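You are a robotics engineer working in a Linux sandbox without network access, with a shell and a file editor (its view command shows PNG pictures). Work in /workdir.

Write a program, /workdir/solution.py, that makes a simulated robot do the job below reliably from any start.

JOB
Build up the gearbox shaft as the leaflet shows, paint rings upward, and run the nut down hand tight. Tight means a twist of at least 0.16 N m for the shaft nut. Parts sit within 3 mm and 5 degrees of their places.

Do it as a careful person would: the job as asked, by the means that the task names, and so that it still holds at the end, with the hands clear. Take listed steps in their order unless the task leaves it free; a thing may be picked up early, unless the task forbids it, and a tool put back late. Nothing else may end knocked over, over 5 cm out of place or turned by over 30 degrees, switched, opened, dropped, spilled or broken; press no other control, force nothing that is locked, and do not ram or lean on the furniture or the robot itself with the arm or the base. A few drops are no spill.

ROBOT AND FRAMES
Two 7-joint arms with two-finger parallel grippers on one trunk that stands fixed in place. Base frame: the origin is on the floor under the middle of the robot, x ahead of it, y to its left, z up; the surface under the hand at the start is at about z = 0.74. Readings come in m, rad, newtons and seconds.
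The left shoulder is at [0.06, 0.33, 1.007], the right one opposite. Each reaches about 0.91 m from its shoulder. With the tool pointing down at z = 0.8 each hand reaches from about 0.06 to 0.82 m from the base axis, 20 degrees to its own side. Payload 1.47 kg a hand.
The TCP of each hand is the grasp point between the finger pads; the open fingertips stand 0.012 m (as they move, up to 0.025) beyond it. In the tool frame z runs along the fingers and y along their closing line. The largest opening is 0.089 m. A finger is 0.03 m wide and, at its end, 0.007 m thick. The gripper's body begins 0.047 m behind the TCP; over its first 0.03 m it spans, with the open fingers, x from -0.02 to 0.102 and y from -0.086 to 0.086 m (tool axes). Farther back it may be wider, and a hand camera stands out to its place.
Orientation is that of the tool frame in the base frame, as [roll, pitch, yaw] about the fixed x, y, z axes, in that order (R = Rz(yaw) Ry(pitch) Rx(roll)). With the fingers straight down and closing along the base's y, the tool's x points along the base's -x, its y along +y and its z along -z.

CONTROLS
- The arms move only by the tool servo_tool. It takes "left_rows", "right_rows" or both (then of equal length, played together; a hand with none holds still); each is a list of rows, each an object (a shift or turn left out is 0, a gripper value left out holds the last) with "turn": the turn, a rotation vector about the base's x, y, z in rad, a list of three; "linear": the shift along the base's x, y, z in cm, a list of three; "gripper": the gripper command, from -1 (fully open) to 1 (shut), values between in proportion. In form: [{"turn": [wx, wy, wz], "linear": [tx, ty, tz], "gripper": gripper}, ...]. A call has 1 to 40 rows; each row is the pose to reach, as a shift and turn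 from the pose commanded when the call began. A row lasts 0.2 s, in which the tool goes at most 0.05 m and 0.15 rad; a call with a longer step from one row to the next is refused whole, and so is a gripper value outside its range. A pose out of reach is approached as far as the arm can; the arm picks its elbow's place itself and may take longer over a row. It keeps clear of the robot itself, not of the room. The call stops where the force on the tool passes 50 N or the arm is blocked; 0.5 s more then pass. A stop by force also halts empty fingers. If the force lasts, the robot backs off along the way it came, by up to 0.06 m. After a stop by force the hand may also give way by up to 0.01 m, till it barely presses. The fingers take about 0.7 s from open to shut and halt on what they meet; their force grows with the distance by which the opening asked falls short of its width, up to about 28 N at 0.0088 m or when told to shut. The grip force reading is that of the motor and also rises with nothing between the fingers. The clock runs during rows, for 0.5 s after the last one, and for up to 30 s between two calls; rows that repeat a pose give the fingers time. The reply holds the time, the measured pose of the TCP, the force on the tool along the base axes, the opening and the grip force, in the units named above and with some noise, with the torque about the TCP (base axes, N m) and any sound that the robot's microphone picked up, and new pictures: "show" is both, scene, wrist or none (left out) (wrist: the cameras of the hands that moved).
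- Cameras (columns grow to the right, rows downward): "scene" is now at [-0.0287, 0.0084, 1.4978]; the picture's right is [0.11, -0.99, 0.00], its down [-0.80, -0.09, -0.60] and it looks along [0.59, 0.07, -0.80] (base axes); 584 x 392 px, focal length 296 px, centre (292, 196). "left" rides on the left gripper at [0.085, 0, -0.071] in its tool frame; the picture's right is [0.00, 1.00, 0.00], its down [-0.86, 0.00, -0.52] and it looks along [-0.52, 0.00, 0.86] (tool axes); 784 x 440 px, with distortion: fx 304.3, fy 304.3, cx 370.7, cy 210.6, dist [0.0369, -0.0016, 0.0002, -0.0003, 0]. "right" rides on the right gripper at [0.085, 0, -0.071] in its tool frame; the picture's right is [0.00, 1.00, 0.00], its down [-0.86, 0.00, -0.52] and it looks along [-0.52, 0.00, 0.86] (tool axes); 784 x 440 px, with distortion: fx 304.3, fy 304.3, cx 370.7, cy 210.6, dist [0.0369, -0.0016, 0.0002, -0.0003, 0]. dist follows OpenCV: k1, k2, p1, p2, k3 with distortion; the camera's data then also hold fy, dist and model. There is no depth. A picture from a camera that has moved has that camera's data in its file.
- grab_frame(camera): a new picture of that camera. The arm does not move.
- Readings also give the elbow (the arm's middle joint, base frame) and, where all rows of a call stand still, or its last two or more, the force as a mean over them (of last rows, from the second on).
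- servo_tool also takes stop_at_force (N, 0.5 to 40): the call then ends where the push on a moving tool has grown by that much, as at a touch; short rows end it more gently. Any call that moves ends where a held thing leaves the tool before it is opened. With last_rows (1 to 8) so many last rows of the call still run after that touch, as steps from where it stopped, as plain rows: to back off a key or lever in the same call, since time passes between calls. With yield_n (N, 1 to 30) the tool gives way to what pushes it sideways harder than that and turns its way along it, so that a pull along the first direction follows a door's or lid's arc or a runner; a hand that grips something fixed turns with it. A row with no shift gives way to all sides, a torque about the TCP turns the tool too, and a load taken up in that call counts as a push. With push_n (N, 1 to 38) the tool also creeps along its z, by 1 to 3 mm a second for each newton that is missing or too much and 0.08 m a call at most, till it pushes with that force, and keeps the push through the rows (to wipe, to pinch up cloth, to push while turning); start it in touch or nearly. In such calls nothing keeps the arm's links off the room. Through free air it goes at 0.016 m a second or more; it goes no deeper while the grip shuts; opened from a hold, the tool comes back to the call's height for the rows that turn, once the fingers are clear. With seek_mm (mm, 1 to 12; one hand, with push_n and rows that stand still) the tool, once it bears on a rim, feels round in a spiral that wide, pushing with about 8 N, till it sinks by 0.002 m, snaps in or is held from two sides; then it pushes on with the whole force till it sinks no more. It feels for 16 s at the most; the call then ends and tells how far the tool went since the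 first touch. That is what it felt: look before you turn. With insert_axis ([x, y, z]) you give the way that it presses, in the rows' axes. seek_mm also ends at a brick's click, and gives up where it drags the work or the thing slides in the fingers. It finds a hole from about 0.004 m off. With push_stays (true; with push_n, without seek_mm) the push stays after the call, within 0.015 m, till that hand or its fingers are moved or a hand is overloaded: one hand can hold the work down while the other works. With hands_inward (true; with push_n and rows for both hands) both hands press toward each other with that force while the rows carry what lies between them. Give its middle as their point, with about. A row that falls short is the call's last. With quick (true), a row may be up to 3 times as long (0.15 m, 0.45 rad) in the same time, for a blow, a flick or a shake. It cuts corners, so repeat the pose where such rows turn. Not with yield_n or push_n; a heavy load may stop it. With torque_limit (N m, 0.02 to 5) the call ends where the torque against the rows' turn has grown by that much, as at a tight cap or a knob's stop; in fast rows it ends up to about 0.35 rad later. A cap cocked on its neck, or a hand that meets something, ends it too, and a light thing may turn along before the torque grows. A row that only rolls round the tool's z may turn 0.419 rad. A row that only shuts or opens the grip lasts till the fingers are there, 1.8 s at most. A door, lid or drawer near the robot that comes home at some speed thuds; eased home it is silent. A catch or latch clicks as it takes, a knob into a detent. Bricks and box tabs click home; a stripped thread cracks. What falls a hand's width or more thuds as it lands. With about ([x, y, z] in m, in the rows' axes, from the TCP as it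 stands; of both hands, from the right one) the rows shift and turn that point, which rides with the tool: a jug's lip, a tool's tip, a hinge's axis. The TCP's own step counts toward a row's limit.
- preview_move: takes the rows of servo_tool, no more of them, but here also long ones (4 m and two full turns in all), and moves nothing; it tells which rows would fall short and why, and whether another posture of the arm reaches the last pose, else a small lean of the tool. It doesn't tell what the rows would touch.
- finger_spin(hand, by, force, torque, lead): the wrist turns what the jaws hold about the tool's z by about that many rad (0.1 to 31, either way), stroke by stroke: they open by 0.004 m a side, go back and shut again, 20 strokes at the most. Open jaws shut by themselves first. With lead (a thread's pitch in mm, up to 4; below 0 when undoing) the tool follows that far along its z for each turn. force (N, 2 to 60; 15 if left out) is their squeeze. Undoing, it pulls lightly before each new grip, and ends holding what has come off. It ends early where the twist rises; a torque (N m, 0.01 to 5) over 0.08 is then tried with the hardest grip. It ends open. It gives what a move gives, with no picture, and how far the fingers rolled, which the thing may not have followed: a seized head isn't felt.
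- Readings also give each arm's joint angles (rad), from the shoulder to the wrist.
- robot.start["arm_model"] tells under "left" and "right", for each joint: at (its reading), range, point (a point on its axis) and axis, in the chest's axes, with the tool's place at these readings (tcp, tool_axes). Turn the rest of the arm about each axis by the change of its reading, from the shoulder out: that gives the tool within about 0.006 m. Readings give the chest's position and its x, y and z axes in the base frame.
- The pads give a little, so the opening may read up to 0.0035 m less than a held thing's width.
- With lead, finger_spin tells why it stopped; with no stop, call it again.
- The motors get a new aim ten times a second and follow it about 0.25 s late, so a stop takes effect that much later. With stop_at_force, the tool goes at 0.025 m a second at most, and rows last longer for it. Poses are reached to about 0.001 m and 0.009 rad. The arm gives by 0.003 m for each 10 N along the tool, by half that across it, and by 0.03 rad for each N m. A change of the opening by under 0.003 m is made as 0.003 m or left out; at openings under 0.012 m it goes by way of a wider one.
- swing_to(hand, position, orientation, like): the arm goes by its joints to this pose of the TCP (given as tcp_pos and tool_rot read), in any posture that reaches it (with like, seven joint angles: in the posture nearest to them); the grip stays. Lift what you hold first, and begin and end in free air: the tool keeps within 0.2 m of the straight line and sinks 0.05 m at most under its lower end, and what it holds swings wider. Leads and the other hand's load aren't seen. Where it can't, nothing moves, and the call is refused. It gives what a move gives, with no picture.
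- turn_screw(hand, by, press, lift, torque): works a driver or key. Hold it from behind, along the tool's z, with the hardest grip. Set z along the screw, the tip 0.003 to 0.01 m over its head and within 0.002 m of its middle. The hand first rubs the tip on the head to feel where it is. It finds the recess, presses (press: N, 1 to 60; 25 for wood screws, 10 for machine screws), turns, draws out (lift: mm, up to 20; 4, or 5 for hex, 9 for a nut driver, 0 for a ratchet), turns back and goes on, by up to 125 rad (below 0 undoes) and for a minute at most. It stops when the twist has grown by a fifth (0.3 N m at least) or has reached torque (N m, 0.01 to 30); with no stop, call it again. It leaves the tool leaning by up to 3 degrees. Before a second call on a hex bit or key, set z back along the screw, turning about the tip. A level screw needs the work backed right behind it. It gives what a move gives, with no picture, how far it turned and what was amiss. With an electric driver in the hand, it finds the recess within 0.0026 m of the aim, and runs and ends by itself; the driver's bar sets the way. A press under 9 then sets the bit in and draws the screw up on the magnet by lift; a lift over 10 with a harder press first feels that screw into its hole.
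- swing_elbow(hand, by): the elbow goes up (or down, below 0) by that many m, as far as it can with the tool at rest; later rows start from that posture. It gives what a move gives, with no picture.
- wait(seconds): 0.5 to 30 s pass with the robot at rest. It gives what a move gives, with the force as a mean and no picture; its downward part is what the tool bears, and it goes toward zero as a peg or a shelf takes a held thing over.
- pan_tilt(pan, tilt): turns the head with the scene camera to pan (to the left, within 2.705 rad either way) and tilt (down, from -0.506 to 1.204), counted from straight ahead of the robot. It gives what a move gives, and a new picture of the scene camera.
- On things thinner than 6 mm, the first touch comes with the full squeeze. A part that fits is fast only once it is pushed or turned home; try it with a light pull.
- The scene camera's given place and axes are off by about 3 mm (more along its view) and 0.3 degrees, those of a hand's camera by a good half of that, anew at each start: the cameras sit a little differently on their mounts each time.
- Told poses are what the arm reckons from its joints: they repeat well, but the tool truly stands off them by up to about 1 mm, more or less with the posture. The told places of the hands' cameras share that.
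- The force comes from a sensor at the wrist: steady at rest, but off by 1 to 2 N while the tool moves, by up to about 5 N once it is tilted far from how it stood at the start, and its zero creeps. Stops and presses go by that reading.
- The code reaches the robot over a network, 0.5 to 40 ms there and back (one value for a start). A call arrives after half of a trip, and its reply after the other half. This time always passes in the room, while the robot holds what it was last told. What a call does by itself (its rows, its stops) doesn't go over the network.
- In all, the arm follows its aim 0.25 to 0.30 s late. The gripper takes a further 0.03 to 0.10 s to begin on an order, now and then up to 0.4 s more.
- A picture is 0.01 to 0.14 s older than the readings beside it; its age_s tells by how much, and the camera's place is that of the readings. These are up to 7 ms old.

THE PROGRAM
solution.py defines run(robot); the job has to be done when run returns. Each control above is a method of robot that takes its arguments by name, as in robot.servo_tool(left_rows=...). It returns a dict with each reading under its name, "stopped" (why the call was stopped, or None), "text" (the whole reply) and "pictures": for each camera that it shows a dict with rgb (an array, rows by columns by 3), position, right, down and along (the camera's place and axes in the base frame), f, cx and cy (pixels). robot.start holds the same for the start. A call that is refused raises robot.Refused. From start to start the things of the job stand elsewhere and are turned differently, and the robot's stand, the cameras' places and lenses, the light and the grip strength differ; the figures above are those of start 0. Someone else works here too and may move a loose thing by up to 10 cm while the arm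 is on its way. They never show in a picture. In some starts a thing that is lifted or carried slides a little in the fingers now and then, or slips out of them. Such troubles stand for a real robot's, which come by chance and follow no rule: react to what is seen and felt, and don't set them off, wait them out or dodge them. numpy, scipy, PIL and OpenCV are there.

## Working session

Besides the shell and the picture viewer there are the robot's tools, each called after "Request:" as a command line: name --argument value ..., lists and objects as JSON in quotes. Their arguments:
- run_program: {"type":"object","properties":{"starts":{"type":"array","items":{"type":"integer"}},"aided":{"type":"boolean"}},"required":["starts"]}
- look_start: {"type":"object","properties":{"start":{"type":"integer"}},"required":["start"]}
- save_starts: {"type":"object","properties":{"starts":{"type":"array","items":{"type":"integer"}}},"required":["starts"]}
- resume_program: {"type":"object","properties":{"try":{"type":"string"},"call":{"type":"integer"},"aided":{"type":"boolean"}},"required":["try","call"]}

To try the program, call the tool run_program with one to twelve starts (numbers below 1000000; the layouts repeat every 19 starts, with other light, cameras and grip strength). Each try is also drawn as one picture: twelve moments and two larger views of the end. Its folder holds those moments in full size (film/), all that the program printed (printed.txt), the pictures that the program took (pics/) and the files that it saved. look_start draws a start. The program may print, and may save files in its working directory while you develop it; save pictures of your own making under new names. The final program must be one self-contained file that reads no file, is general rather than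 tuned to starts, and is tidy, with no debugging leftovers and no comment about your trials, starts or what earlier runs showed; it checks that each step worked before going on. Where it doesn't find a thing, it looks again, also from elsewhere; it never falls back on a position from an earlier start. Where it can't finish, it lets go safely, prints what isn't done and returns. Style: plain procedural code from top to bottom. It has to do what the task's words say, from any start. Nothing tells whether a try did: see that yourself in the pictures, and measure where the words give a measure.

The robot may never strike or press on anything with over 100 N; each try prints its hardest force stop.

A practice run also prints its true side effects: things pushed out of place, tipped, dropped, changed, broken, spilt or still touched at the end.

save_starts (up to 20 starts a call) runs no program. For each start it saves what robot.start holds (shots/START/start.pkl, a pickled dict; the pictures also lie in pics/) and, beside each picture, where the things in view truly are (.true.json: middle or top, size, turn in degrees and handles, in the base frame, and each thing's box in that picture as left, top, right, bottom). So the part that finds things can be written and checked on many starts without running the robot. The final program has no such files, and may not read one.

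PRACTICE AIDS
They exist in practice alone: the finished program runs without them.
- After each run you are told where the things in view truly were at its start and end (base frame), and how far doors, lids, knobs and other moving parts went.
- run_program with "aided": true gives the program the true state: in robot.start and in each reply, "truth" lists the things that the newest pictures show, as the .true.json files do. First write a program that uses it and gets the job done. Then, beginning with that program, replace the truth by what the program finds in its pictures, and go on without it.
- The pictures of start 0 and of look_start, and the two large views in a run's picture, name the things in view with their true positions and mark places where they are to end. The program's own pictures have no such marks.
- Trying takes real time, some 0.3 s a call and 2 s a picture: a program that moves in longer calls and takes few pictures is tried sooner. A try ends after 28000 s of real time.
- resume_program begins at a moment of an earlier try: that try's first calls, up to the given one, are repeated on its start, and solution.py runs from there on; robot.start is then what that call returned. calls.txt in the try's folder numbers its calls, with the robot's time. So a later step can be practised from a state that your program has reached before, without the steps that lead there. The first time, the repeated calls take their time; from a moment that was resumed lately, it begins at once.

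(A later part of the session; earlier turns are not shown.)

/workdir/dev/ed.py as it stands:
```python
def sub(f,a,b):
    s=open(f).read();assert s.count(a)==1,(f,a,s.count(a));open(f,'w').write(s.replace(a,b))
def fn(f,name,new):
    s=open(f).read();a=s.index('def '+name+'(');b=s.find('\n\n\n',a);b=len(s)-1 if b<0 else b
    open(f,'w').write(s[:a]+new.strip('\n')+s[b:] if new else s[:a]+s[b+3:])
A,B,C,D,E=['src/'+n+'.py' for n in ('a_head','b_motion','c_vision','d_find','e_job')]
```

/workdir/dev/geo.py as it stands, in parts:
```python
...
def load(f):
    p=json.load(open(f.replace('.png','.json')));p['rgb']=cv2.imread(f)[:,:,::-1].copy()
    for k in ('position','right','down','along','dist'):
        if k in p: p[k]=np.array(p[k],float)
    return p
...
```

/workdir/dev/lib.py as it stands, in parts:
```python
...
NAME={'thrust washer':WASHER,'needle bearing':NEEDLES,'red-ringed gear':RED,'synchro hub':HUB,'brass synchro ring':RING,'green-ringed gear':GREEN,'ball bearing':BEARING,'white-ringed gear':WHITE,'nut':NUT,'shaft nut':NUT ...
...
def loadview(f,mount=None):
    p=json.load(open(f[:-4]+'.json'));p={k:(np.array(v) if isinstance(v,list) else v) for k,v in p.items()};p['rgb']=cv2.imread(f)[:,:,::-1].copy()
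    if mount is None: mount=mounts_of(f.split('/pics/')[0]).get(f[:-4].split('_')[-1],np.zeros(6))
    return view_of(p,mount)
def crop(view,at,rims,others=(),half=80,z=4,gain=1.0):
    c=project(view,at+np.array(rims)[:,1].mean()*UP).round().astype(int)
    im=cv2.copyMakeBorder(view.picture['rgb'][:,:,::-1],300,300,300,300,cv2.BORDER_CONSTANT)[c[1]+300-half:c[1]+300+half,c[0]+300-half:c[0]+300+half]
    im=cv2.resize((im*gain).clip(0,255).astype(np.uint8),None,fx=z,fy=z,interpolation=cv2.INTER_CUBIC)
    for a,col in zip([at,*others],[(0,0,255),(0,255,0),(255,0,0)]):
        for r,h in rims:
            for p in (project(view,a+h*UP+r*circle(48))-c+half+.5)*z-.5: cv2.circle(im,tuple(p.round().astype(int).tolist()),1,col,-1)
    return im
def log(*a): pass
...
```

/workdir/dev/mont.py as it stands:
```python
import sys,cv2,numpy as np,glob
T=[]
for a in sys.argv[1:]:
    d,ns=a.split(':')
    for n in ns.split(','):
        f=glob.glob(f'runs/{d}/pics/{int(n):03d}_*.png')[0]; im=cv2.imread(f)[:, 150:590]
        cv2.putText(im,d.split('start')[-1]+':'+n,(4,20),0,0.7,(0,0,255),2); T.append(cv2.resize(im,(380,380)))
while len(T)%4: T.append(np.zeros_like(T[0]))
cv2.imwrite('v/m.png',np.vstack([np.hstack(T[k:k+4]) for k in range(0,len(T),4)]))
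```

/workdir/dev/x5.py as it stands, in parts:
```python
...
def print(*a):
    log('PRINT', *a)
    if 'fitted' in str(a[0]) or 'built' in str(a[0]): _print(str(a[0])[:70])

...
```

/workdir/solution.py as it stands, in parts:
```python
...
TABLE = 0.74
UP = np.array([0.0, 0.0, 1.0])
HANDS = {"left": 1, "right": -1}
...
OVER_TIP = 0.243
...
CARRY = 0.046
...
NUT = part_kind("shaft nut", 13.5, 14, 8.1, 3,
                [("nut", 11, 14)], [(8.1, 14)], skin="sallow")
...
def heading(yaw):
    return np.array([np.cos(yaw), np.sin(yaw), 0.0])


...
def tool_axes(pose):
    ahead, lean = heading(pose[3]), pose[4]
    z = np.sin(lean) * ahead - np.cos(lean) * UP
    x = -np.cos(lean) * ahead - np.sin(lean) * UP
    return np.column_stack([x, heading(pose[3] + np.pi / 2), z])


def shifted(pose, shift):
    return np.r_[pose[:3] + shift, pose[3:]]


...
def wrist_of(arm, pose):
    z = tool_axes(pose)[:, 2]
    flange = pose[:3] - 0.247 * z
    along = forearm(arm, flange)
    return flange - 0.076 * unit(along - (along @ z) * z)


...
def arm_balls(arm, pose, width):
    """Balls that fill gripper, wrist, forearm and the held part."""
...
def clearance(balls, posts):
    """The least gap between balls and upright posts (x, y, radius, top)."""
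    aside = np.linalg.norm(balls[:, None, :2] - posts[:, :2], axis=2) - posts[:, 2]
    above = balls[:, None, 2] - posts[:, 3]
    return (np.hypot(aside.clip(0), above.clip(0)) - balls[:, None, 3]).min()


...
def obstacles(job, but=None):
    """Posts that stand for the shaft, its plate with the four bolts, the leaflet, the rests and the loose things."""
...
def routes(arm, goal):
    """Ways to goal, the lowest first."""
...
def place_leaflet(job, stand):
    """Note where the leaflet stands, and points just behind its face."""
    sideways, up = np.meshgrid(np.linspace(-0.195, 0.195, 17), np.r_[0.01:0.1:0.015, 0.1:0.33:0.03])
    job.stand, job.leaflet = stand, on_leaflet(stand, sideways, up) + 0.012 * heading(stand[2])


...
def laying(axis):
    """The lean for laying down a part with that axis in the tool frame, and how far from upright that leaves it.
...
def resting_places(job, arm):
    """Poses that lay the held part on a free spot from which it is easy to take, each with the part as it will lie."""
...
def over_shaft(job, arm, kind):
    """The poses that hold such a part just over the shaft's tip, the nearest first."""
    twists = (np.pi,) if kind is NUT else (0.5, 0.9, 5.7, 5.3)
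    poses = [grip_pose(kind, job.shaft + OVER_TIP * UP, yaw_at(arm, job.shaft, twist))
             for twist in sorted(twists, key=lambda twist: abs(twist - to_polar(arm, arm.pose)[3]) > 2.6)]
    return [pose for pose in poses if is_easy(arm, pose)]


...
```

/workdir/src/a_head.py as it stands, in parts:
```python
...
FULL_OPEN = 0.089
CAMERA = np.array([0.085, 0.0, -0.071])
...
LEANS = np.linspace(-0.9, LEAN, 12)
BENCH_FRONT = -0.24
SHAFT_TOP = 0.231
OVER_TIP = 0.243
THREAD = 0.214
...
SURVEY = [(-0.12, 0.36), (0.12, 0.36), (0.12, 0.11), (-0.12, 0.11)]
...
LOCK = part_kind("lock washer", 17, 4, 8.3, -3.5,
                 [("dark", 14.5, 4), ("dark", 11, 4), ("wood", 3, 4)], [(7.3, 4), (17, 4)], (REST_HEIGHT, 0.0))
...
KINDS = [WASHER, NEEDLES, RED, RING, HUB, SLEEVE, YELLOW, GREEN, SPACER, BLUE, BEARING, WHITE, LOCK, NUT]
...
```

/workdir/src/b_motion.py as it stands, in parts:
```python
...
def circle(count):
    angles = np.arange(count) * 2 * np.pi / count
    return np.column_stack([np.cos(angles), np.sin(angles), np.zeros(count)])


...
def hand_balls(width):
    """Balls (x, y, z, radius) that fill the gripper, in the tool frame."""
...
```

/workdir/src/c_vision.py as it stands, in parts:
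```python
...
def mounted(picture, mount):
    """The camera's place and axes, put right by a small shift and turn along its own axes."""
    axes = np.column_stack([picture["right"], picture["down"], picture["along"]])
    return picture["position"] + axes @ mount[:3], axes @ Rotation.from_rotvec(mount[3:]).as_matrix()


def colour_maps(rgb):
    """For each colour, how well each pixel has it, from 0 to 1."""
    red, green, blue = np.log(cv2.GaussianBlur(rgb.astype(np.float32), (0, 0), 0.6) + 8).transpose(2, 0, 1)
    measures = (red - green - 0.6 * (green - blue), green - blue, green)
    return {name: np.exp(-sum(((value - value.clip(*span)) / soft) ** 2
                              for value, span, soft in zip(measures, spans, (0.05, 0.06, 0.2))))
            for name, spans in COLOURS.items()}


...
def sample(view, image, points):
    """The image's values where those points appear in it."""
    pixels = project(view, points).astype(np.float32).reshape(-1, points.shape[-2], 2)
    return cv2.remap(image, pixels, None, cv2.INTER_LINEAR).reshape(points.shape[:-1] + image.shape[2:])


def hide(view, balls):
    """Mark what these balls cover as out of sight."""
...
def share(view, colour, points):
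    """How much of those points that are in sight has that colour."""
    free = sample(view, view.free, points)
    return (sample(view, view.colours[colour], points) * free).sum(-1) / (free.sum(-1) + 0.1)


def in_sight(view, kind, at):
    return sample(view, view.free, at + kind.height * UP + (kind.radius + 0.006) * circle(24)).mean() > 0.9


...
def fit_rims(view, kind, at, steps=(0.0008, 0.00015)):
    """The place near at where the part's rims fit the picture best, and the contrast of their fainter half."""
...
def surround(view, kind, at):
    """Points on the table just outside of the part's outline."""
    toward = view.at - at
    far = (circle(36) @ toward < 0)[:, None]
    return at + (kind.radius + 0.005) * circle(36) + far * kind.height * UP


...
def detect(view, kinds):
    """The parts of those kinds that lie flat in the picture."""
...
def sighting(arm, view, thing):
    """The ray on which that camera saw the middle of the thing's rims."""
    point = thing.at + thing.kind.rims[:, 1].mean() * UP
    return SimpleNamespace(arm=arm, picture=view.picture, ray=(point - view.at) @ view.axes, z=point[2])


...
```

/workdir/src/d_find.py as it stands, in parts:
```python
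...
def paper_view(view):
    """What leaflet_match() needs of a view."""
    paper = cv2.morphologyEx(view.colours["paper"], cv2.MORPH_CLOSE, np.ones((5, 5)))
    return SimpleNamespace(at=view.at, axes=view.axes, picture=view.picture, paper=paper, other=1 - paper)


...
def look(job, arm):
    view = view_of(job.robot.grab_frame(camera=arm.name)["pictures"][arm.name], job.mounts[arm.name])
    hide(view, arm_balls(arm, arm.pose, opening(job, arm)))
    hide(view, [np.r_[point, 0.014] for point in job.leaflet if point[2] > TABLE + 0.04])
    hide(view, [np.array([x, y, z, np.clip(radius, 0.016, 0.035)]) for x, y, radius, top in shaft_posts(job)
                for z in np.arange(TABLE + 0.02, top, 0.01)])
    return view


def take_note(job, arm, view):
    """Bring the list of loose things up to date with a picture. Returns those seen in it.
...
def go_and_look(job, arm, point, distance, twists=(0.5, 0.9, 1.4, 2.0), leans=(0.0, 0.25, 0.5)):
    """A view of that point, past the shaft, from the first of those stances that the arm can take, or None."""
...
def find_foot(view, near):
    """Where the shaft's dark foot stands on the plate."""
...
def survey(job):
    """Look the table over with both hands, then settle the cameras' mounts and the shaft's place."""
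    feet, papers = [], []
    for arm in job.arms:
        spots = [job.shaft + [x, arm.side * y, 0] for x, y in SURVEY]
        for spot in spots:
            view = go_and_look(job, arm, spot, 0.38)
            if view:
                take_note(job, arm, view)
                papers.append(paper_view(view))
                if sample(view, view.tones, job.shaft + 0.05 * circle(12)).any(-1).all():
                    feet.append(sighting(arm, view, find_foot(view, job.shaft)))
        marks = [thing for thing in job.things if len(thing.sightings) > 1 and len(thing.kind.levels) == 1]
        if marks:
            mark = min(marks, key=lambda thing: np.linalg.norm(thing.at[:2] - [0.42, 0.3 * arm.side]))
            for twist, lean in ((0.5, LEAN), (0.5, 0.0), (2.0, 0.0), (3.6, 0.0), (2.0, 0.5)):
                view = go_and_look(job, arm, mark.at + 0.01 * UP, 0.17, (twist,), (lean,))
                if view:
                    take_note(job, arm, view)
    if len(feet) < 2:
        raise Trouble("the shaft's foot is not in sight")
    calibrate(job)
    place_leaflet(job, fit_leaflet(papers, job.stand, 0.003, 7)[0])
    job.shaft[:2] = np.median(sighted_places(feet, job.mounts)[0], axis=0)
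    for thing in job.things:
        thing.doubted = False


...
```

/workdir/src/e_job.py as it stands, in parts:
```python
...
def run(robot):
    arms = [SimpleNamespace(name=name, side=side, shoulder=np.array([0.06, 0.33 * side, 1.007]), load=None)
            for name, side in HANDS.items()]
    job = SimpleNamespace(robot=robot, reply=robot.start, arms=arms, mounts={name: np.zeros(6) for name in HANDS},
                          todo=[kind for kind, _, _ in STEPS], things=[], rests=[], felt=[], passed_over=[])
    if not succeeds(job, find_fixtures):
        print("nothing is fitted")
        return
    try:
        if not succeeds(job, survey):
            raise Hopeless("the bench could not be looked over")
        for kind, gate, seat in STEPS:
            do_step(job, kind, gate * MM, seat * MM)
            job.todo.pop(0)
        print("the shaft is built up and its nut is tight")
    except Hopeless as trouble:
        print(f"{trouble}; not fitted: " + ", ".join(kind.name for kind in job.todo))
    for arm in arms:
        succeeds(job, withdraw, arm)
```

View /workdir/v/m.png

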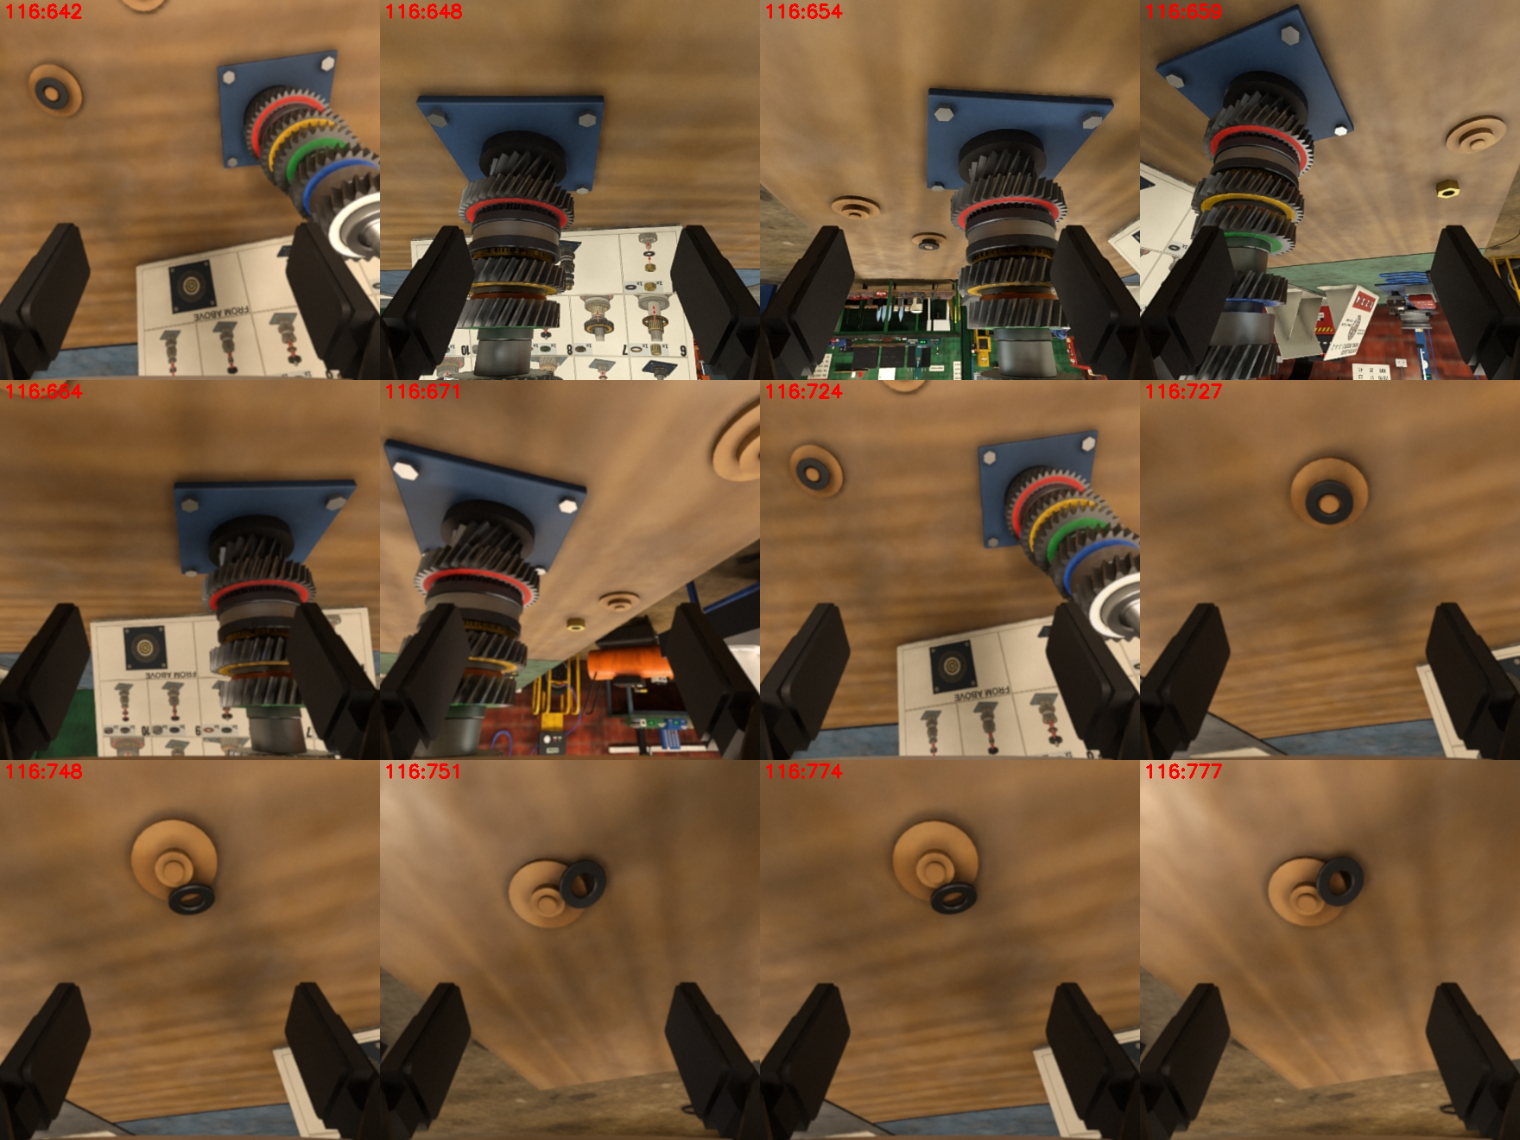

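```bash
cd /workdir && cat dev/lib.py | head -60; cat > /tmp/d1.py <<'EOF'
import sys; sys.path.insert(0,'/workdir')
from solution import *
np.set_printoptions(precision=3,suppress=True)
arms=[SimpleNamespace(name=n,side=s,shoulder=np.array([0.06,0.33*s,1.007]),load=None) for n,s in HANDS.items()]
job=SimpleNamespace(arms=arms,todo=[NUT],things=[],rests=[np.array([.487,-.126,.752]),np.array([.458,.122,.752])],shaft=np.array([.635,0,TABLE]))
place_leaflet(job,np.array([.86,0,0.14]))
arm=arms[0]
p=over_shaft(job,arm,NUT)[0]; arm.pose=shifted(p,-0.007*heading(p[3])); arm.load=NUT
arm.hold=np.array([(job.shaft+(OVER_TIP+.007)*UP-p[:3])@tool_axes(p),UP@tool_axes(p)])
print(arm.hold,laying(arm.hold[1]),np.linalg.norm(wrist_of(arm,p)-arm.shoulder))
R=list(resting_places(job,arm)); print(len(R))
posts=obstacles(job)
for pose,t in R[:3]:
    for w in routes(arm,shifted(pose,CARRY*UP)):
        print(max(np.linalg.norm(wrist_of(arm,q)-arm.shoulder) for q in w), min(clearance(arm_balls(arm,q,.027),posts) for q in w), clearance(arm_balls(arm,arm.pose,.027),posts))
EOF
python3 /tmp/d1.py
```

```text
import sys,pickle,time,glob
sys.path.insert(0,'/workdir/dev')
from mont import mont
for f in sorted(glob.glob('/workdir/src/*.py')): exec(compile(open(f).read(),f,'exec'))
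np.set_printoptions(precision=2,suppress=True,linewidth=200)
NAME={'thrust washer':WASHER,'needle bearing':NEEDLES,'red-ringed gear':RED,'synchro hub':HUB,'brass synchro ring':RING,'green-ringed gear':GREEN,'ball bearing':BEARING,'white-ringed gear':WHITE,'nut':NUT,'shaft nut':NUT,'shift sleeve':SLEEVE,'yellow-ringed gear':YELLOW,'spacer tube':SPACER,'blue-ringed gear':BLUE,'dark lock washer':LOCK}
def mkview(p,mount=np.zeros(6)):
    v=view_of(p,mount);b=hand_balls(p['width']);b[:,:3]=p['tcp']+b[:,:3]@p['axes'].T;hide(v,b);return v
import json,re
def mounts_of(run):
    l=[l for l in open(run+'/log.txt') if 'mounts' in l][0]
    v=[np.array(x.split(),float)*MM for x in re.findall(r'\[([^\]]*)\]',l)]
    return {'left':v[1],'right':v[2]}
def loadview(f,mount=None):
    p=json.load(open(f[:-4]+'.json'));p={k:(np.array(v) if isinstance(v,list) else v) for k,v in p.items()};p['rgb']=cv2.imread(f)[:,:,::-1].copy()
    if mount is None: mount=mounts_of(f.split('/pics/')[0]).get(f[:-4].split('_')[-1],np.zeros(6))
    return view_of(p,mount)
def crop(view,at,rims,others=(),half=80,z=4,gain=1.0):
    c=project(view,at+np.array(rims)[:,1].mean()*UP).round().astype(int)
    im=cv2.copyMakeBorder(view.picture['rgb'][:,:,::-1],300,300,300,300,cv2.BORDER_CONSTANT)[c[1]+300-half:c[1]+300+half,c[0]+300-half:c[0]+300+half]
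    im=cv2.resize((im*gain).clip(0,255).astype(np.uint8),None,fx=z,fy=z,interpolation=cv2.INTER_CUBIC)
    for a,col in zip([at,*others],[(0,0,255),(0,255,0),(255,0,0)]):
        for r,h in rims:
            for p in (project(view,a+h*UP+r*circle(48))-c+half+.5)*z-.5: cv2.circle(im,tuple(p.round().astype(int).tolist()),1,col,-1)
    return im
def log(*a): pass
def loadjob(f):
    job = SimpleNamespace(**pickle.load(open(f, 'rb')))
    job.things = [SimpleNamespace(**dict(t, kind=[k for k in KINDS if k.name == t['kind']][0])) for t in job.things]
    return job
KN={k.name:k for k in KINDS}
def loaddrop(f,search=True):
    d=pickle.load(open(f,'rb'));job=SimpleNamespace(**pickle.loads(d['job']))
    job.things=[SimpleNamespace(**dict(t,kind=KN[t['kind']])) for t in job.things]
    for t in job.things: t.axis=getattr(t,'axis',UP)
    job.todo=[k for k,_,s in STEPS if s*MM+k.height>job.stack+1e-6]
    def mk(v):
        view=view_of(dict(v['picture'],rgb=cv2.imdecode(v['picture']['rgb'],1)),job.mounts[v['arm'].name])
        hide(view, arm_balls(v['arm'], v['arm'].pose, v['width']))
        hide(view, [np.r_[point, 0.014] for point in job.leaflet if point[2] > TABLE + 0.04])
        hide(view, [np.r_[job.shaft + z * UP, 0.035 if z < job.stack else 0.016] for z in np.arange(0.02, 0.24, 0.01)])
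        view.arm=v['arm'];return view
    return job,KN[d['kind']],d['truth'],[mk(v) for v in d['search']] if search else [],[mk(v) for v in d['views']]
def cut(view,c,size=.065,px=150,im=None,pts=()):
    p=project(view,np.array(c));s=px/2/(size*view.picture['f']/np.linalg.norm(view.at-c))
    M=np.array([[s,0,px/2-s*p[0]],[0,s,px/2-s*p[1]]])
    o=cv2.warpAffine(view.picture['rgb'][:,:,::-1].copy() if im is None else im,M,(px,px),flags=cv2.INTER_CUBIC)
    for P,col in zip(pts,[(0,255,0),(0,0,255),(255,255,0)]):
        for q in (project(view,P)-p)*s+px/2: cv2.circle(o,tuple(q.round().astype(int).tolist()),0,col,-1)
    return o
def dropfiles(odd=True):
    F=sorted(glob.glob('/workdir/runs/*/drop*.pkl'));R=[]
    for f in F:
        d=pickle.load(open(f,'rb'));T=d['truth']
        if d['views'] and (odd is None or odd==(T['tilt']>1 or T['foot_top_z'][0]>.742)): R.append(f)
    return R
def inspections(run):
    """(kind name, est middle, call, true tilt, true centre err, views files) for each logged inspection"""
    L=open(run+'/log.txt').read().split('\n');R=[]
    shaft=np.array(re.findall(r'\[([^\]]*)\]',[l for l in L if 'mounts' in l][0])[0].split(),float)*MMTraceback (most recent call last):
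  File "/tmp/d1.py", line 8, in <module>
    p=over_shaft(job,arm,NUT)[0]; arm.pose=shifted(p,-0.007*heading(p[3])); arm.load=NUT
      ~~~~~~~~~~^^^^^^^^^^^^^
  File "/workdir/solution.py", line 1245, in over_shaft
    for twist in sorted(twists, key=lambda twist: abs(twist - to_polar(arm, arm.pose)[3]) > 2.6)]
                 ~~~~~~^^^^^^^^^^^^^^^^^^^^^^^^^^^^^^^^^^^^^^^^^^^^^^^^^^^^^^^^^^^^^^^^^^^^^^^^^
  File "/workdir/solution.py", line 1245, in <lambda>
    for twist in sorted(twists, key=lambda twist: abs(twist - to_polar(arm, arm.pose)[3]) > 2.6)]
                                                                            ^^^^^^^^
AttributeError: 'types.SimpleNamespace' object has no attribute 'pose'
```

```bash
cd /workdir && mv dev/mont.py dev/pics.py && grep -h "mont(" dev/*.py | head -4 | cut -c1-200; cat > dev/mont.py <<'EOF'
import cv2,numpy as np
def mont(T,out='/workdir/v/m.png',cols=4,*a,**k):
    if not isinstance(out,str): out,cols=(cols if isinstance(cols,str) else '/workdir/v/m.png'),out
    T=[cv2.imread(t) if isinstance(t,str) else t for t in T]
    while len(T)%cols: T.append(np.zeros_like(T[0]))
    cv2.imwrite(out,np.vstack([np.hstack(T[k:k+cols]) for k in range(0,len(T),cols)]))
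EOF
sed -i 's/^arm=arms\[0\]/arm=arms[0]\nfor a in arms: a.pose=from_polar(a,np.array(PARKED))/' /tmp/d1.py; python3 /tmp/d1.py
```

```text
mont(ims,2,1,'v/m.png')
mont(ims,5,1,'v/m.png')
mont(ims,6)
mont([p['rgb'][:,:,::-1] for p in D['survey']],2,1.0,'v/m.png')
[[ 0.     0.     0.021]
 [ 0.     0.    -1.   ]] (np.float64(-0.0), np.float64(0.0)) 0.6383240150997904
427
0.6355664775246745 -0.010810414707381179 0.010000000000000018
0.6355664775246745 -0.010810414707381179 0.010000000000000018
0.6355664775246745 -0.0077996648220746805 0.010000000000000018
0.6414581952843256 0.024573224164135328 0.010000000000000018
0.6414581952843256 0.024573224164135328 0.010000000000000018
0.6355664775246745 -0.01 0.010000000000000018
0.6355664775246745 -0.01 0.010000000000000018
0.6355664775246745 -0.0077996648220746805 0.010000000000000018
0.6414581952843256 0.024573224164135328 0.010000000000000018
0.6414581952843256 0.024573224164135328 0.010000000000000018
0.6355664775246745 -0.012 0.010000000000000018
0.6355664775246745 -0.012 0.010000000000000018
0.6355664775246745 -0.0077996648220746805 0.010000000000000018
0.6414581952843256 0.024573224164135328 0.010000000000000018
0.6414581952843256 0.024573224164135328 0.010000000000000018
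```

```bash
cd /workdir && cat > dev/mont.py <<'EOF'
import cv2,numpy as np
def mont(T,cols=4,scale=1,out='/workdir/v/m.png'):
    T=[cv2.imread(t) if isinstance(t,str) else t for t in T]
    while len(T)%cols: T.append(np.zeros_like(T[0]))
    cv2.imwrite(out,cv2.resize(np.vstack([np.hstack(T[k:k+cols]) for k in range(0,len(T),cols)]),None,fx=scale,fy=scale))
EOF
cat > /tmp/d2.py <<'EOF'
exec(open('/workdir/dev/lib.py').read())
at=np.array([.578,-.244,.752]);ims=[]
F=sorted(glob.glob('runs/035_start116/pics/*_right.png'))
for f in F[1:14]+[f for f in F if 723<int(f.split('/')[-1][:3])<735]:
    v=loadview(f,np.zeros(6))
    if not in_sight(v,LOCK,at): continue
    a,sharp=fit_rims(v,LOCK,at,(0.0015,.0008,.00015))
    sh=[share(v,c,a+z*UP+r*circle(36)) for c,r,z in LOCK.bands]; al=share(v,'wood',surround(v,LOCK,a))
    def meas(P):
        r,g,b=np.log(sample(v,v.tones**2+8,P)).T; return np.median([r-g-.6*(g-b),g-b,g],axis=1)
    print(f[-13:-4],round(np.linalg.norm(v.at-a),2),np.array([*sh,al,sharp]),meas(a+.004*UP+.013*circle(36)),meas(a+.004*UP+.003*circle(36)),meas(surround(v,LOCK,a)),meas(a+.05*circle(36)))
    ims.append(crop(v,a,LOCK.rims,half=45,z=2))
mont(ims,7)
EOF
python3 /tmp/d2.py
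```

```text
052_right 0.38 [0.59 0.96 0.87 0.76 1.57] [0.04 0.11 4.06] [0.02 0.57 4.82] [0.04 0.57 4.65] [0.05 0.43 4.66]
063_right 0.41 [0.27 0.65 0.69 0.47 1.55] [0.05 0.14 3.77] [0.03 0.59 4.73] [0.03 0.61 4.52] [0.04 0.46 4.62]
077_right 0.27 [1.   1.   1.   0.85 1.28] [0.04 0.08 4.61] [0.04 0.45 4.98] [0.07 0.37 4.73] [0.06 0.35 4.79]
085_right 0.23 [0.49 0.53 0.98 0.85 0.56] [0.04 0.18 3.61] [0.05 0.28 3.64] [0.03 0.4  3.64] [0.04 0.44 4.53]
089_right 0.26 [0.46 0.54 1.   0.71 1.09] [0.03 0.15 3.83] [0.05 0.51 4.62] [0.04 0.5  4.51] [0.04 0.44 4.49]
092_right 0.28 [0.58 0.85 0.34 0.55 1.28] [0.02 0.13 3.57] [0.03 0.62 4.67] [0.03 0.6  4.43] [0.04 0.44 4.51]
096_right 0.28 [0.69 0.8  1.   0.83 1.14] [0.04 0.11 4.17] [0.05 0.49 4.83] [0.05 0.46 4.46] [0.05 0.42 4.58]
724_right 0.34 [0.78 0.99 0.7  0.71 1.46] [0.02 0.11 4.02] [0.03 0.59 4.78] [0.04 0.58 4.53] [0.04 0.43 4.64]
727_right 0.19 [0.97 1.   0.2  0.51 1.43] [0.02 0.11 3.73] [0.02 0.63 4.76] [0.03 0.59 4.53] [0.04 0.44 4.65]
730_right 0.19 [0.99 1.   0.92 0.8  1.32] [0.03 0.1  4.2 ] [0.04 0.57 4.82] [0.05 0.52 4.58] [0.05 0.42 4.66]
733_right 0.19 [0.85 0.83 1.   1.   1.12] [0.03 0.08 4.88] [0.04 0.37 5.01] [0.07 0.36 4.76] [0.06 0.34 4.75]
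```

```bash
cd /workdir && ls shots | tr '\n' ' '; cat > /tmp/d3.py <<'EOF'
exec(open('/workdir/dev/lib.py').read())
seen=set()
for d in sorted(glob.glob('runs/0[23]*_start*'),reverse=True):
    s=d.split('start')[-1]
    if s in seen: continue
    out=[]
    for h in ('left','right'):
        F=sorted(glob.glob(d+f'/pics/0*_{h}.png'))
        if len(F)<6: break
        W=[];P=[]
        for f in F[:5]:
            im=cv2.GaussianBlur(cv2.imread(f).astype(np.float32),(0,0),1)
            b,g,r=np.log(im+8).reshape(-1,3)[::7].T; M=np.column_stack([r-g-.6*(g-b),g-b,g])
            w=(abs(M[:,0])<.15)&(M[:,1]>.2)&(M[:,1]<.7)&(M[:,2]>3.5)&(M[:,2]<5.2)
            p=(abs(M[:,0])<.15)&(abs(M[:,1]-.05)<.2)&(M[:,2]>np.median(M[w,2])+.55)
            W.append(np.median(M[w],0));P.append(M[p])
        out+=[np.median(W[1:],0),np.median(np.vstack(P[1:]),0),np.median(P[0],0)[:2]]
    if len(out)==6: seen.add(s);print(s.rjust(3),*[' '.join('%3d'%round(100*x) for x in o)+' |' for o in out])
EOF
python3 /tmp/d3.py 2>/dev/null
```

```text
0 1 10 11 12 13 14 15 16 17 18 2 3 4 5 6 7 8 9 118  -2  34 486 |  -4  11 550 |  -5  10 |   0  40 470 |  -2  16 542 |  -6  15 |
117   1  39 469 |  -3  16 542 |  -3  16 |  -2  39 466 |  -5  15 539 |  -5  14 |
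116   1  36 469 |  -3  13 537 |  -3  13 |   3  43 461 |   0  19 528 |   0  19 |
115   4  28 467 |   0   7 540 |   0   7 |   0  28 457 |  -3   6 535 |  -3   5 |
114   5  28 461 |   1   6 533 |   1   6 |   0  31 468 |  -3   9 540 |  -3   8 |
113   3  33 470 |  -2  10 544 |  -2  10 |   4  36 463 |   1  11 538 |   1  11 |
112   2  35 477 |  -1  12 541 |  -2  12 |  -1  37 459 |  -3  13 526 |  -3  13 |
111   2  33 478 |  -1  11 542 |  -1  11 |   4  35 480 |   1  11 546 |   1  10 |
110   5  34 482 |  -3  12 553 |  -2  11 |   1  28 465 |  -1   2 542 |  -2   1 |
109   5  31 473 |   1   8 538 |   1   8 |   5  38 500 |  -1   2 557 |   0   1 |
108   1  33 487 |  -3  11 554 |  -3  11 |  -3  35 473 |  -5  11 546 |  -5  11 |
107   3  29 492 |  -1   7 546 |  -1   7 |   3  28 479 |   0   5 539 |  -1   5 |
106   2  29 488 |  -2   7 555 |  -3   7 |   2  29 465 |  -1   7 538 |  -1   6 |
105  -1  28 466 |  -4   6 533 |  -4   6 |  -1  27 467 |  -3   5 530 |  -3   5 |
104  -1  27 472 |  -4   4 545 |  -4   4 |   2  29 470 |  -1   7 542 |  -1   6 |
103   4  32 467 |   0   9 533 |   0   9 |   2  34 470 |  -1  11 533 |  -1  11 |
102   3  36 456 |  -1  12 530 |  -1  12 |   1  36 469 |  -2  12 545 |  -2  12 |
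101   5  32 467 |   0  10 531 |   0   9 |   6  31 463 |   2   8 534 |   2   7 |
  9   1  29 471 |  -3   8 534 |  -3   7 |   5  33 455 |   1  10 521 |   1   9 |
  8   4  34 475 |  -1  11 543 |  -1  11 |   0  35 472 |  -3  11 542 |  -3  11 |
  7   4  28 463 |  -1   6 536 |  -1   6 |   5  30 467 |   1   8 542 |   1   8 |
  6   4  36 481 |   0  13 546 |   0  13 |   2  35 480 |  -1  11 549 |  -1  11 |
  5   2  30 469 |  -2   6 539 |  -2   6 |   1  31 476 |  -2   7 543 |  -2   8 |
 10   4  30 470 |   0   9 541 |   0   8 |   3  32 466 |   0  10 540 |  -1  10 |
  4   3  35 460 |  -1  12 532 |  -1  12 |   3  35 463 |  -1  12 542 |  -1  11 |
  3   2  31 483 |  -2   9 546 |  -2   9 |   1  34 469 |  -1  11 539 |  -1  11 |
  2   4  30 479 |   0   8 543 |   0   8 |   3  30 476 |   0   8 538 |   0   8 |
  1  -1  31 473 |  -5   9 537 |  -5   9 |   0  33 466 |  -2   9 533 |  -2   9 |
  0   0  28 488 |  -3   6 550 |  -3   6 |  -1  29 471 |  -4   7 539 |  -3   7 |
 37   3  28 473 |  -1   7 537 |  -1   7 |   5  29 469 |   2   7 540 |   2   6 |
 33   1  34 471 |  -3  10 543 |  -3   9 |   0  36 465 |  -2  10 539 |  -2  10 |
 30   2  28 486 |  -2   6 544 |  -2   6 |   5  27 462 |   2   4 530 |   2   4 |
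 12   2  35 473 |  -1  12 543 |  -1  12 |  -2  32 469 |  -4   8 542 |  -4   8 |
 18   3  36 474 |  -1  13 543 |  -1  13 |  -1  39 461 |  -3  14 530 |  -3  13 |
 15   3  29 462 |   0   6 530 |   0   6 |   0  31 464 |  -2   8 543 |  -2   8 |
 14   4  32 467 |   0   9 539 |   0   9 |  -2  29 461 |  -5   5 536 |  -5   5 |
 11   2  32 466 |  -1  10 543 |  -1  10 |   2  33 463 |  -1  10 535 |  -1   9 |
 13   1  35 475 |  -3  13 543 |  -3  12 |   7  44 460 |   4  20 528 |   4  19 |
```

```bash
cd /workdir && python3 -c "
import json,glob
f=glob.glob('shots/2/pics/*scene*.true.json')[0]; d=json.load(open(f)); print(str(d)[:500])
print(open('runs/035_start116/pics/052_right.json').read()[:600])"; cat > /tmp/d4.py <<'EOF'
exec(open('/workdir/dev/lib.py').read())
seen=set();R=[]
for d in sorted(glob.glob('runs/0[23]*_start*'),reverse=True):
    s=d.split('start')[-1]
    if s in seen: continue
    for h in ('left','right'):
        F=sorted(glob.glob(d+f'/pics/0*_{h}.png'))
        if len(F)<6: break
        seen.add(s);S=[];P=[]
        for f in F[1:5]:
            p=json.load(open(f[:-4]+'.json'));p={k:(np.array(v) if isinstance(v,list) else v) for k,v in p.items()}
            rgb=cv2.GaussianBlur(cv2.imread(f)[:,:,::-1].astype(np.float32),(0,0),.6)
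            at,axes=mounted(p,np.zeros(6));v=SimpleNamespace(at=at,axes=axes,picture=p)
            S.append(rgb[20:220:4,250:490:4].reshape(-1,3))
            r,g,b=np.log(rgb+8).reshape(-1,3)[::7].T; M=np.column_stack([r-g-.6*(g-b),g-b,g])
            P.append(M[(abs(M[:,0])<.15)&(abs(M[:,1]-.05)<.2)&(M[:,2]>np.log(np.median(S[-1][:,1])+8)+.55)])
        W=np.median(np.vstack(S),0);r,g,b=np.log(W+8);P=np.median(np.vstack(P),0)
        R.append([*W/W[1],W[1],r-g-.6*(g-b)-P[0],g-b-P[1],g-b])
R=np.array(R);np.set_printoptions(precision=3);print(np.nanpercentile(R,[0,5,25,50,75,95,100],axis=0))
EOF
python3 /tmp/d4.py 2>/dev/null
```

```text
{'time_s': 0.0, 'things': [{'name': 'thrust washer', 'centre': [0.458, 0.122, 0.754], 'size': [0.048, 0.048, 0.004], 'yaw': -71.0, 'tilt': 0, 'foot_top_z': [0.752, 0.756], 'box': [246, 221, 258, 231]}, {'name': 'needle bearing', 'centre': [0.647, 0.149, 0.754], 'size': [0.032, 0.032, 0.028], 'yaw': -66.0, 'tilt': 0, 'foot_top_z': [0.74, 0.768], 'box': [244, 187, 252, 196]}, {'name': 'red-ringed gear', 'centre': [0.745, 0.148, 0.754], 'size': [0.083, 0.083, 0.028], 'yaw': 92.0, 'tilt': 0, 'foot_t
{"position": [0.4203, -0.2927, 1.1006], "right": [0.5352, 0.8447, -0.0023], "down": [0.7246, -0.4577, 0.5154], "along": [0.4342, -0.2775, -0.8571], "f": 304.3, "cx": 370.7, "cy": 210.6, "fy": 304.3, "dist": [0.0369, -0.0016, 0.0002, -0.0003, 0], "model": "radial", "age_s": 0.045}
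[[  1.181   1.      0.596  82.152   0.026   0.208   0.252]
 [  1.203   1.      0.631  87.383   0.032   0.216   0.275]
 [  1.25    1.      0.669  94.358   0.037   0.229   0.297]
 [  1.283   1.      0.692 101.      0.042   0.242   0.336]
 [  1.305   1.      0.722 106.718   0.047   0.253   0.365]
 [  1.336   1.      0.739 123.673   0.053   0.268   0.413]
 [  1.462   1.      0.76  135.236   0.087   0.356   0.461]]
```

```bash
cd /workdir && cat > /tmp/e3.py <<'EOF'
exec(open('dev/ed.py').read())
sub(A,'BENCH_FRONT = -0.24\n','BENCH_FRONT = -0.24\nBENCH_HUE = np.array([1.275, 1.0, 0.7])\n')
fn(C,'view_of','''
def white_balance(views):
    """Gains for a camera's colours that give the bench, which fills the upper middle of those views, its usual hue."""
    patches = [np.array_split(np.array_split(view.tones, 2)[0], 3, axis=1)[1] for view in views]
    gains = BENCH_HUE / np.median(patches, axis=(0, 1, 2)) ** 2
    return gains / gains.min()


def view_of(picture, mount=np.zeros(6), gains=1.0):
    at, axes = mounted(picture, mount)
    tones = np.sqrt(cv2.GaussianBlur(np.asarray(picture["rgb"], np.float32), (0, 0), 0.6))
    return SimpleNamespace(at=at, axes=axes, picture=picture, tones=tones, colours=colour_maps(tones, gains),
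                           free=np.ones(tones.shape[:2], np.float32))
''')
sub(C,'def colour_maps(rgb):','def colour_maps(tones, gains):')
sub(C,'np.log(cv2.GaussianBlur(rgb.astype(np.float32), (0, 0), 0.6) + 8)','np.log(np.float32(gains * tones ** 2).clip(0, 255) + 8)')
sub(D,'job.mounts[arm.name])\n    hide(view, arm_balls','job.mounts[arm.name], arm.gains)\n    hide(view, arm_balls')
sub(D,'''        spots = [job.shaft + [x, arm.side * y, 0] for x, y in SURVEY]
        for spot in spots:
            view = go_and_look(job, arm, spot, 0.38)
            if view:
                take_note(job, arm, view)
                papers.append(paper_view(view))
                if sample(view, view.tones, job.shaft + 0.05 * circle(12)).any(-1).all():
                    feet.append(sighting(arm, view, find_foot(view, job.shaft)))
''','''        views = [go_and_look(job, arm, job.shaft + [x, arm.side * y, 0], 0.38) for x, y in SURVEY]
        views = [view for view in views if view]
        arm.gains = white_balance(views) if views else 1.0
        for view in views:
            view.colours = colour_maps(view.tones, arm.gains)
            take_note(job, arm, view)
            papers.append(paper_view(view))
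            if sample(view, view.tones, job.shaft + 0.05 * circle(12)).any(-1).all():
                feet.append(sighting(arm, view, find_foot(view, job.shaft)))
''')
sub(E,'1.007]), load=None)','1.007]), load=None, gains=1.0)')
EOF
python3 /tmp/e3.py; cat > dev/t5.py <<'EOF'
exec(open('/workdir/dev/lib.py').read())
import os; from multiprocessing import Pool
cv2.setNumThreads(1)
def truth(s):
    T=[]
    for f in glob.glob(f'shots/{int(s)%19}/pics/*.true.json'):
        for t in json.load(open(f))['things']:
            if t['name'] in NAME and not any(np.allclose(t['centre'],u['centre'],atol=.003) for u in T): T.append(t)
    return T
def fingers(v):
    R=v.axes@np.array([[0,1,0],[-.856,0,-.517],[-.517,0,.856]]);tcp=v.at-R@CAMERA
    b=hand_balls(FULL_OPEN);b[:,:3]=tcp+b[:,:3]@R.T;hide(v,b);return v
def one(a):
    d,wb=a;T=truth(d.split('start')[-1]);best=[[] for t in T];false=[]
    for h in ('left','right'):
        V=[fingers(loadview(f,np.zeros(6))) for f in sorted(glob.glob(d+f'/pics/0*_{h}.png'))[1:5]]
        g=white_balance(V) if wb else 1.0
        for v in V:
            v.colours=colour_maps(v.tones,g)
            for t in detect(v,KINDS):
                k=[i for i,u in enumerate(T) if NAME[u['name']] is t.kind and np.linalg.norm(t.at[:2]-u['centre'][:2])<.012]
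                if k: best[k[0]].append(t.trust)
                elif t.kind is not NUT: false.append((t.kind.name,round(float(t.trust),1)))
    return d,[(NAME[t['name']].name,b) for t,b in zip(T,best)],false
if __name__=='__main__':
    D={}
    for d in sorted(glob.glob('runs/0[23]*_start*')):
        if len(glob.glob(d+'/pics/0*_right.png'))>8 and glob.glob(d+'/pics/00[3-9]_scene.png'): D[d.split('start')[-1]]=d
    for wb in map(int,sys.argv[1:]):
        R=Pool(2).map(one,[(d,wb) for d in D.values()])
        print('wb',wb,len(R),'false',sum(len(r[2]) for r in R),'missed',[(r[0].split('start')[-1],n) for r in R for n,b in r[1] if not b])
        for k in KINDS:
            B=[b for r in R for n,b in r[1] if n==k.name]
            if B: print('  ',k.name.ljust(15),np.percentile([max(b+[0]) for b in B],[0,10,50]),round(np.mean([len(b) for b in B]),2))
EOF
time timeout 570 python3 dev/t5.py 0 1
```

```text
wb 0 38 false 15 missed [('13', 'lock washer'), ('116', 'lock washer')]
   thrust washer   [0.98 1.06 1.24] 2.47
   needle bearing  [1.57 1.95 2.23] 2.63
   red gear        [1.45 1.54 1.7 ] 2.39
   synchro ring    [0.8  1.31 1.53] 2.38
   synchro hub     [0.95 1.11 1.22] 2.63
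   shift sleeve    [0.64 0.91 1.11] 2.58
   yellow gear     [1.46 1.63 1.79] 2.63
   green gear      [1.18 1.24 1.4 ] 2.87
   spacer tube     [1.13 1.71 2.05] 2.26
   blue gear       [1.45 1.5  1.61] 2.87
   ball bearing    [1.48 1.88 2.38] 2.39
   white gear      [1.93 2.09 2.29] 2.21
   lock washer     [0.   1.38 1.69] 2.34
wb 1 38 false 12 missed [('109', 'needle bearing')]
   thrust washer   [0.64 1.09 1.24] 2.46
   needle bearing  [0.   1.97 2.2 ] 2.64
   red gear        [1.43 1.54 1.7 ] 2.39
   synchro ring    [0.99 1.3  1.55] 2.39
   synchro hub     [1.04 1.12 1.21] 2.68
   shift sleeve    [0.64 1.   1.17] 2.76
   yellow gear     [1.46 1.63 1.8 ] 2.66
   green gear      [1.18 1.24 1.4 ] 2.87
   spacer tube     [1.69 1.84 2.05] 2.29
   blue gear       [1.45 1.5  1.61] 2.87
   ball bearing    [1.56 1.88 2.41] 2.37
   white gear      [1.93 2.09 2.29] 2.21
   lock washer     [1.37 1.52 1.68] 2.45
real	3m31.532s
user	6m28.657s
sys	0m8.085s
```

```bash
cd /workdir && cat > /tmp/e4.py <<'EOF'
exec(open('dev/ed.py').read())
sub(C,'''    """For each colour, how well each pixel has it, from 0 to 1."""
    red, green, blue = np.log(np.float32(gains * tones ** 2).clip(0, 255) + 8).transpose(2, 0, 1)''','''    """For each colour, how well each pixel has it, from 0 to 1. Overexposed pixels have lost their cast already."""
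    headroom = ((255 - tones.max(2, keepdims=True) ** 2) / 20).clip(0, 1)
    red, green, blue = np.log(np.float32(gains) ** headroom * tones ** 2 + 8).transpose(2, 0, 1)''')
sub(C,'return gains / gains.min()','return gains / gains[1]')
EOF
python3 /tmp/e4.py; time timeout 570 python3 dev/t5.py 1; cat dev/t4.py
```

```text
wb 1 38 false 11 missed []
   thrust washer   [0.98 1.09 1.24] 2.49
   needle bearing  [1.39 2.   2.22] 2.66
   red gear        [1.43 1.54 1.7 ] 2.39
   synchro ring    [1.02 1.3  1.54] 2.38
   synchro hub     [1.04 1.12 1.22] 2.68
   shift sleeve    [0.65 1.   1.17] 2.76
   yellow gear     [1.46 1.63 1.8 ] 2.66
   green gear      [1.18 1.24 1.4 ] 2.87
   spacer tube     [1.69 1.84 2.05] 2.29
   blue gear       [1.45 1.5  1.61] 2.87
   ball bearing    [1.56 1.88 2.41] 2.39
   white gear      [1.93 2.09 2.29] 2.21
   lock washer     [1.38 1.52 1.68] 2.45
import os;os.environ['OMP_NUM_THREADS']='1';os.environ['OPENBLAS_NUM_THREADS']='1'
exec(open('/workdir/dev/lib.py').read())
cv2.setNumThreads(1)
import multiprocessing as mp
for a in sys.argv[1:]: exec(open(a).read())
S=samples([r for r in sorted(glob.glob('runs/03*')) if os.path.exists(r+'/log.txt') and 'mounts' in open(r+'/log.txt').read()])
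def one(k):
    global views_around,log
    tag,job,kind,V,c,tilt,start=S[k]();views_around=lambda job,p:V;L=[];log=lambda *a:L.append(a)
    th=loose(kind,start-kind.waist*UP);job.things.append(th);ok=inspect(job,th)
    raw=L[0][3:] if L else ()
    if c is None: return (tag,kind.name,'FALSE',*raw) if ok else None
    t=np.degrees(np.arccos(th.axis[2]));tt=tilt if kind.is_gear else min(tilt,180-tilt)
    e=(th.at+kind.height/2*th.axis-c)/MM
    flat=tt==0 and min(abs(c[2]-TABLE-kind.height/2-l) for l in kind.levels)<.0012
    if not ok or abs(t-tt)>10 or np.abs(e).max()>3.2 or flat!=lies_flat(th) or raw[2]<.37: return (tag,kind.name,ok,'flat' if flat else 'odd',tt,round(t),e.round(1),*raw[2:])
with mp.Pool(2) as p: R=p.map(one,range(len(S)))
for r in R:
    if r and r[2]!='FALSE': print(*r)
print('false',sorted({(*(r[3][:2]/30).round().astype(int).tolist(),round(r[5],1)) for r in R if r and r[2]=='FALSE'}))
print(len(S),sum(map(bool,R)))
real	1m50.886s
user	3m23.586s
sys	0m4.159s
```

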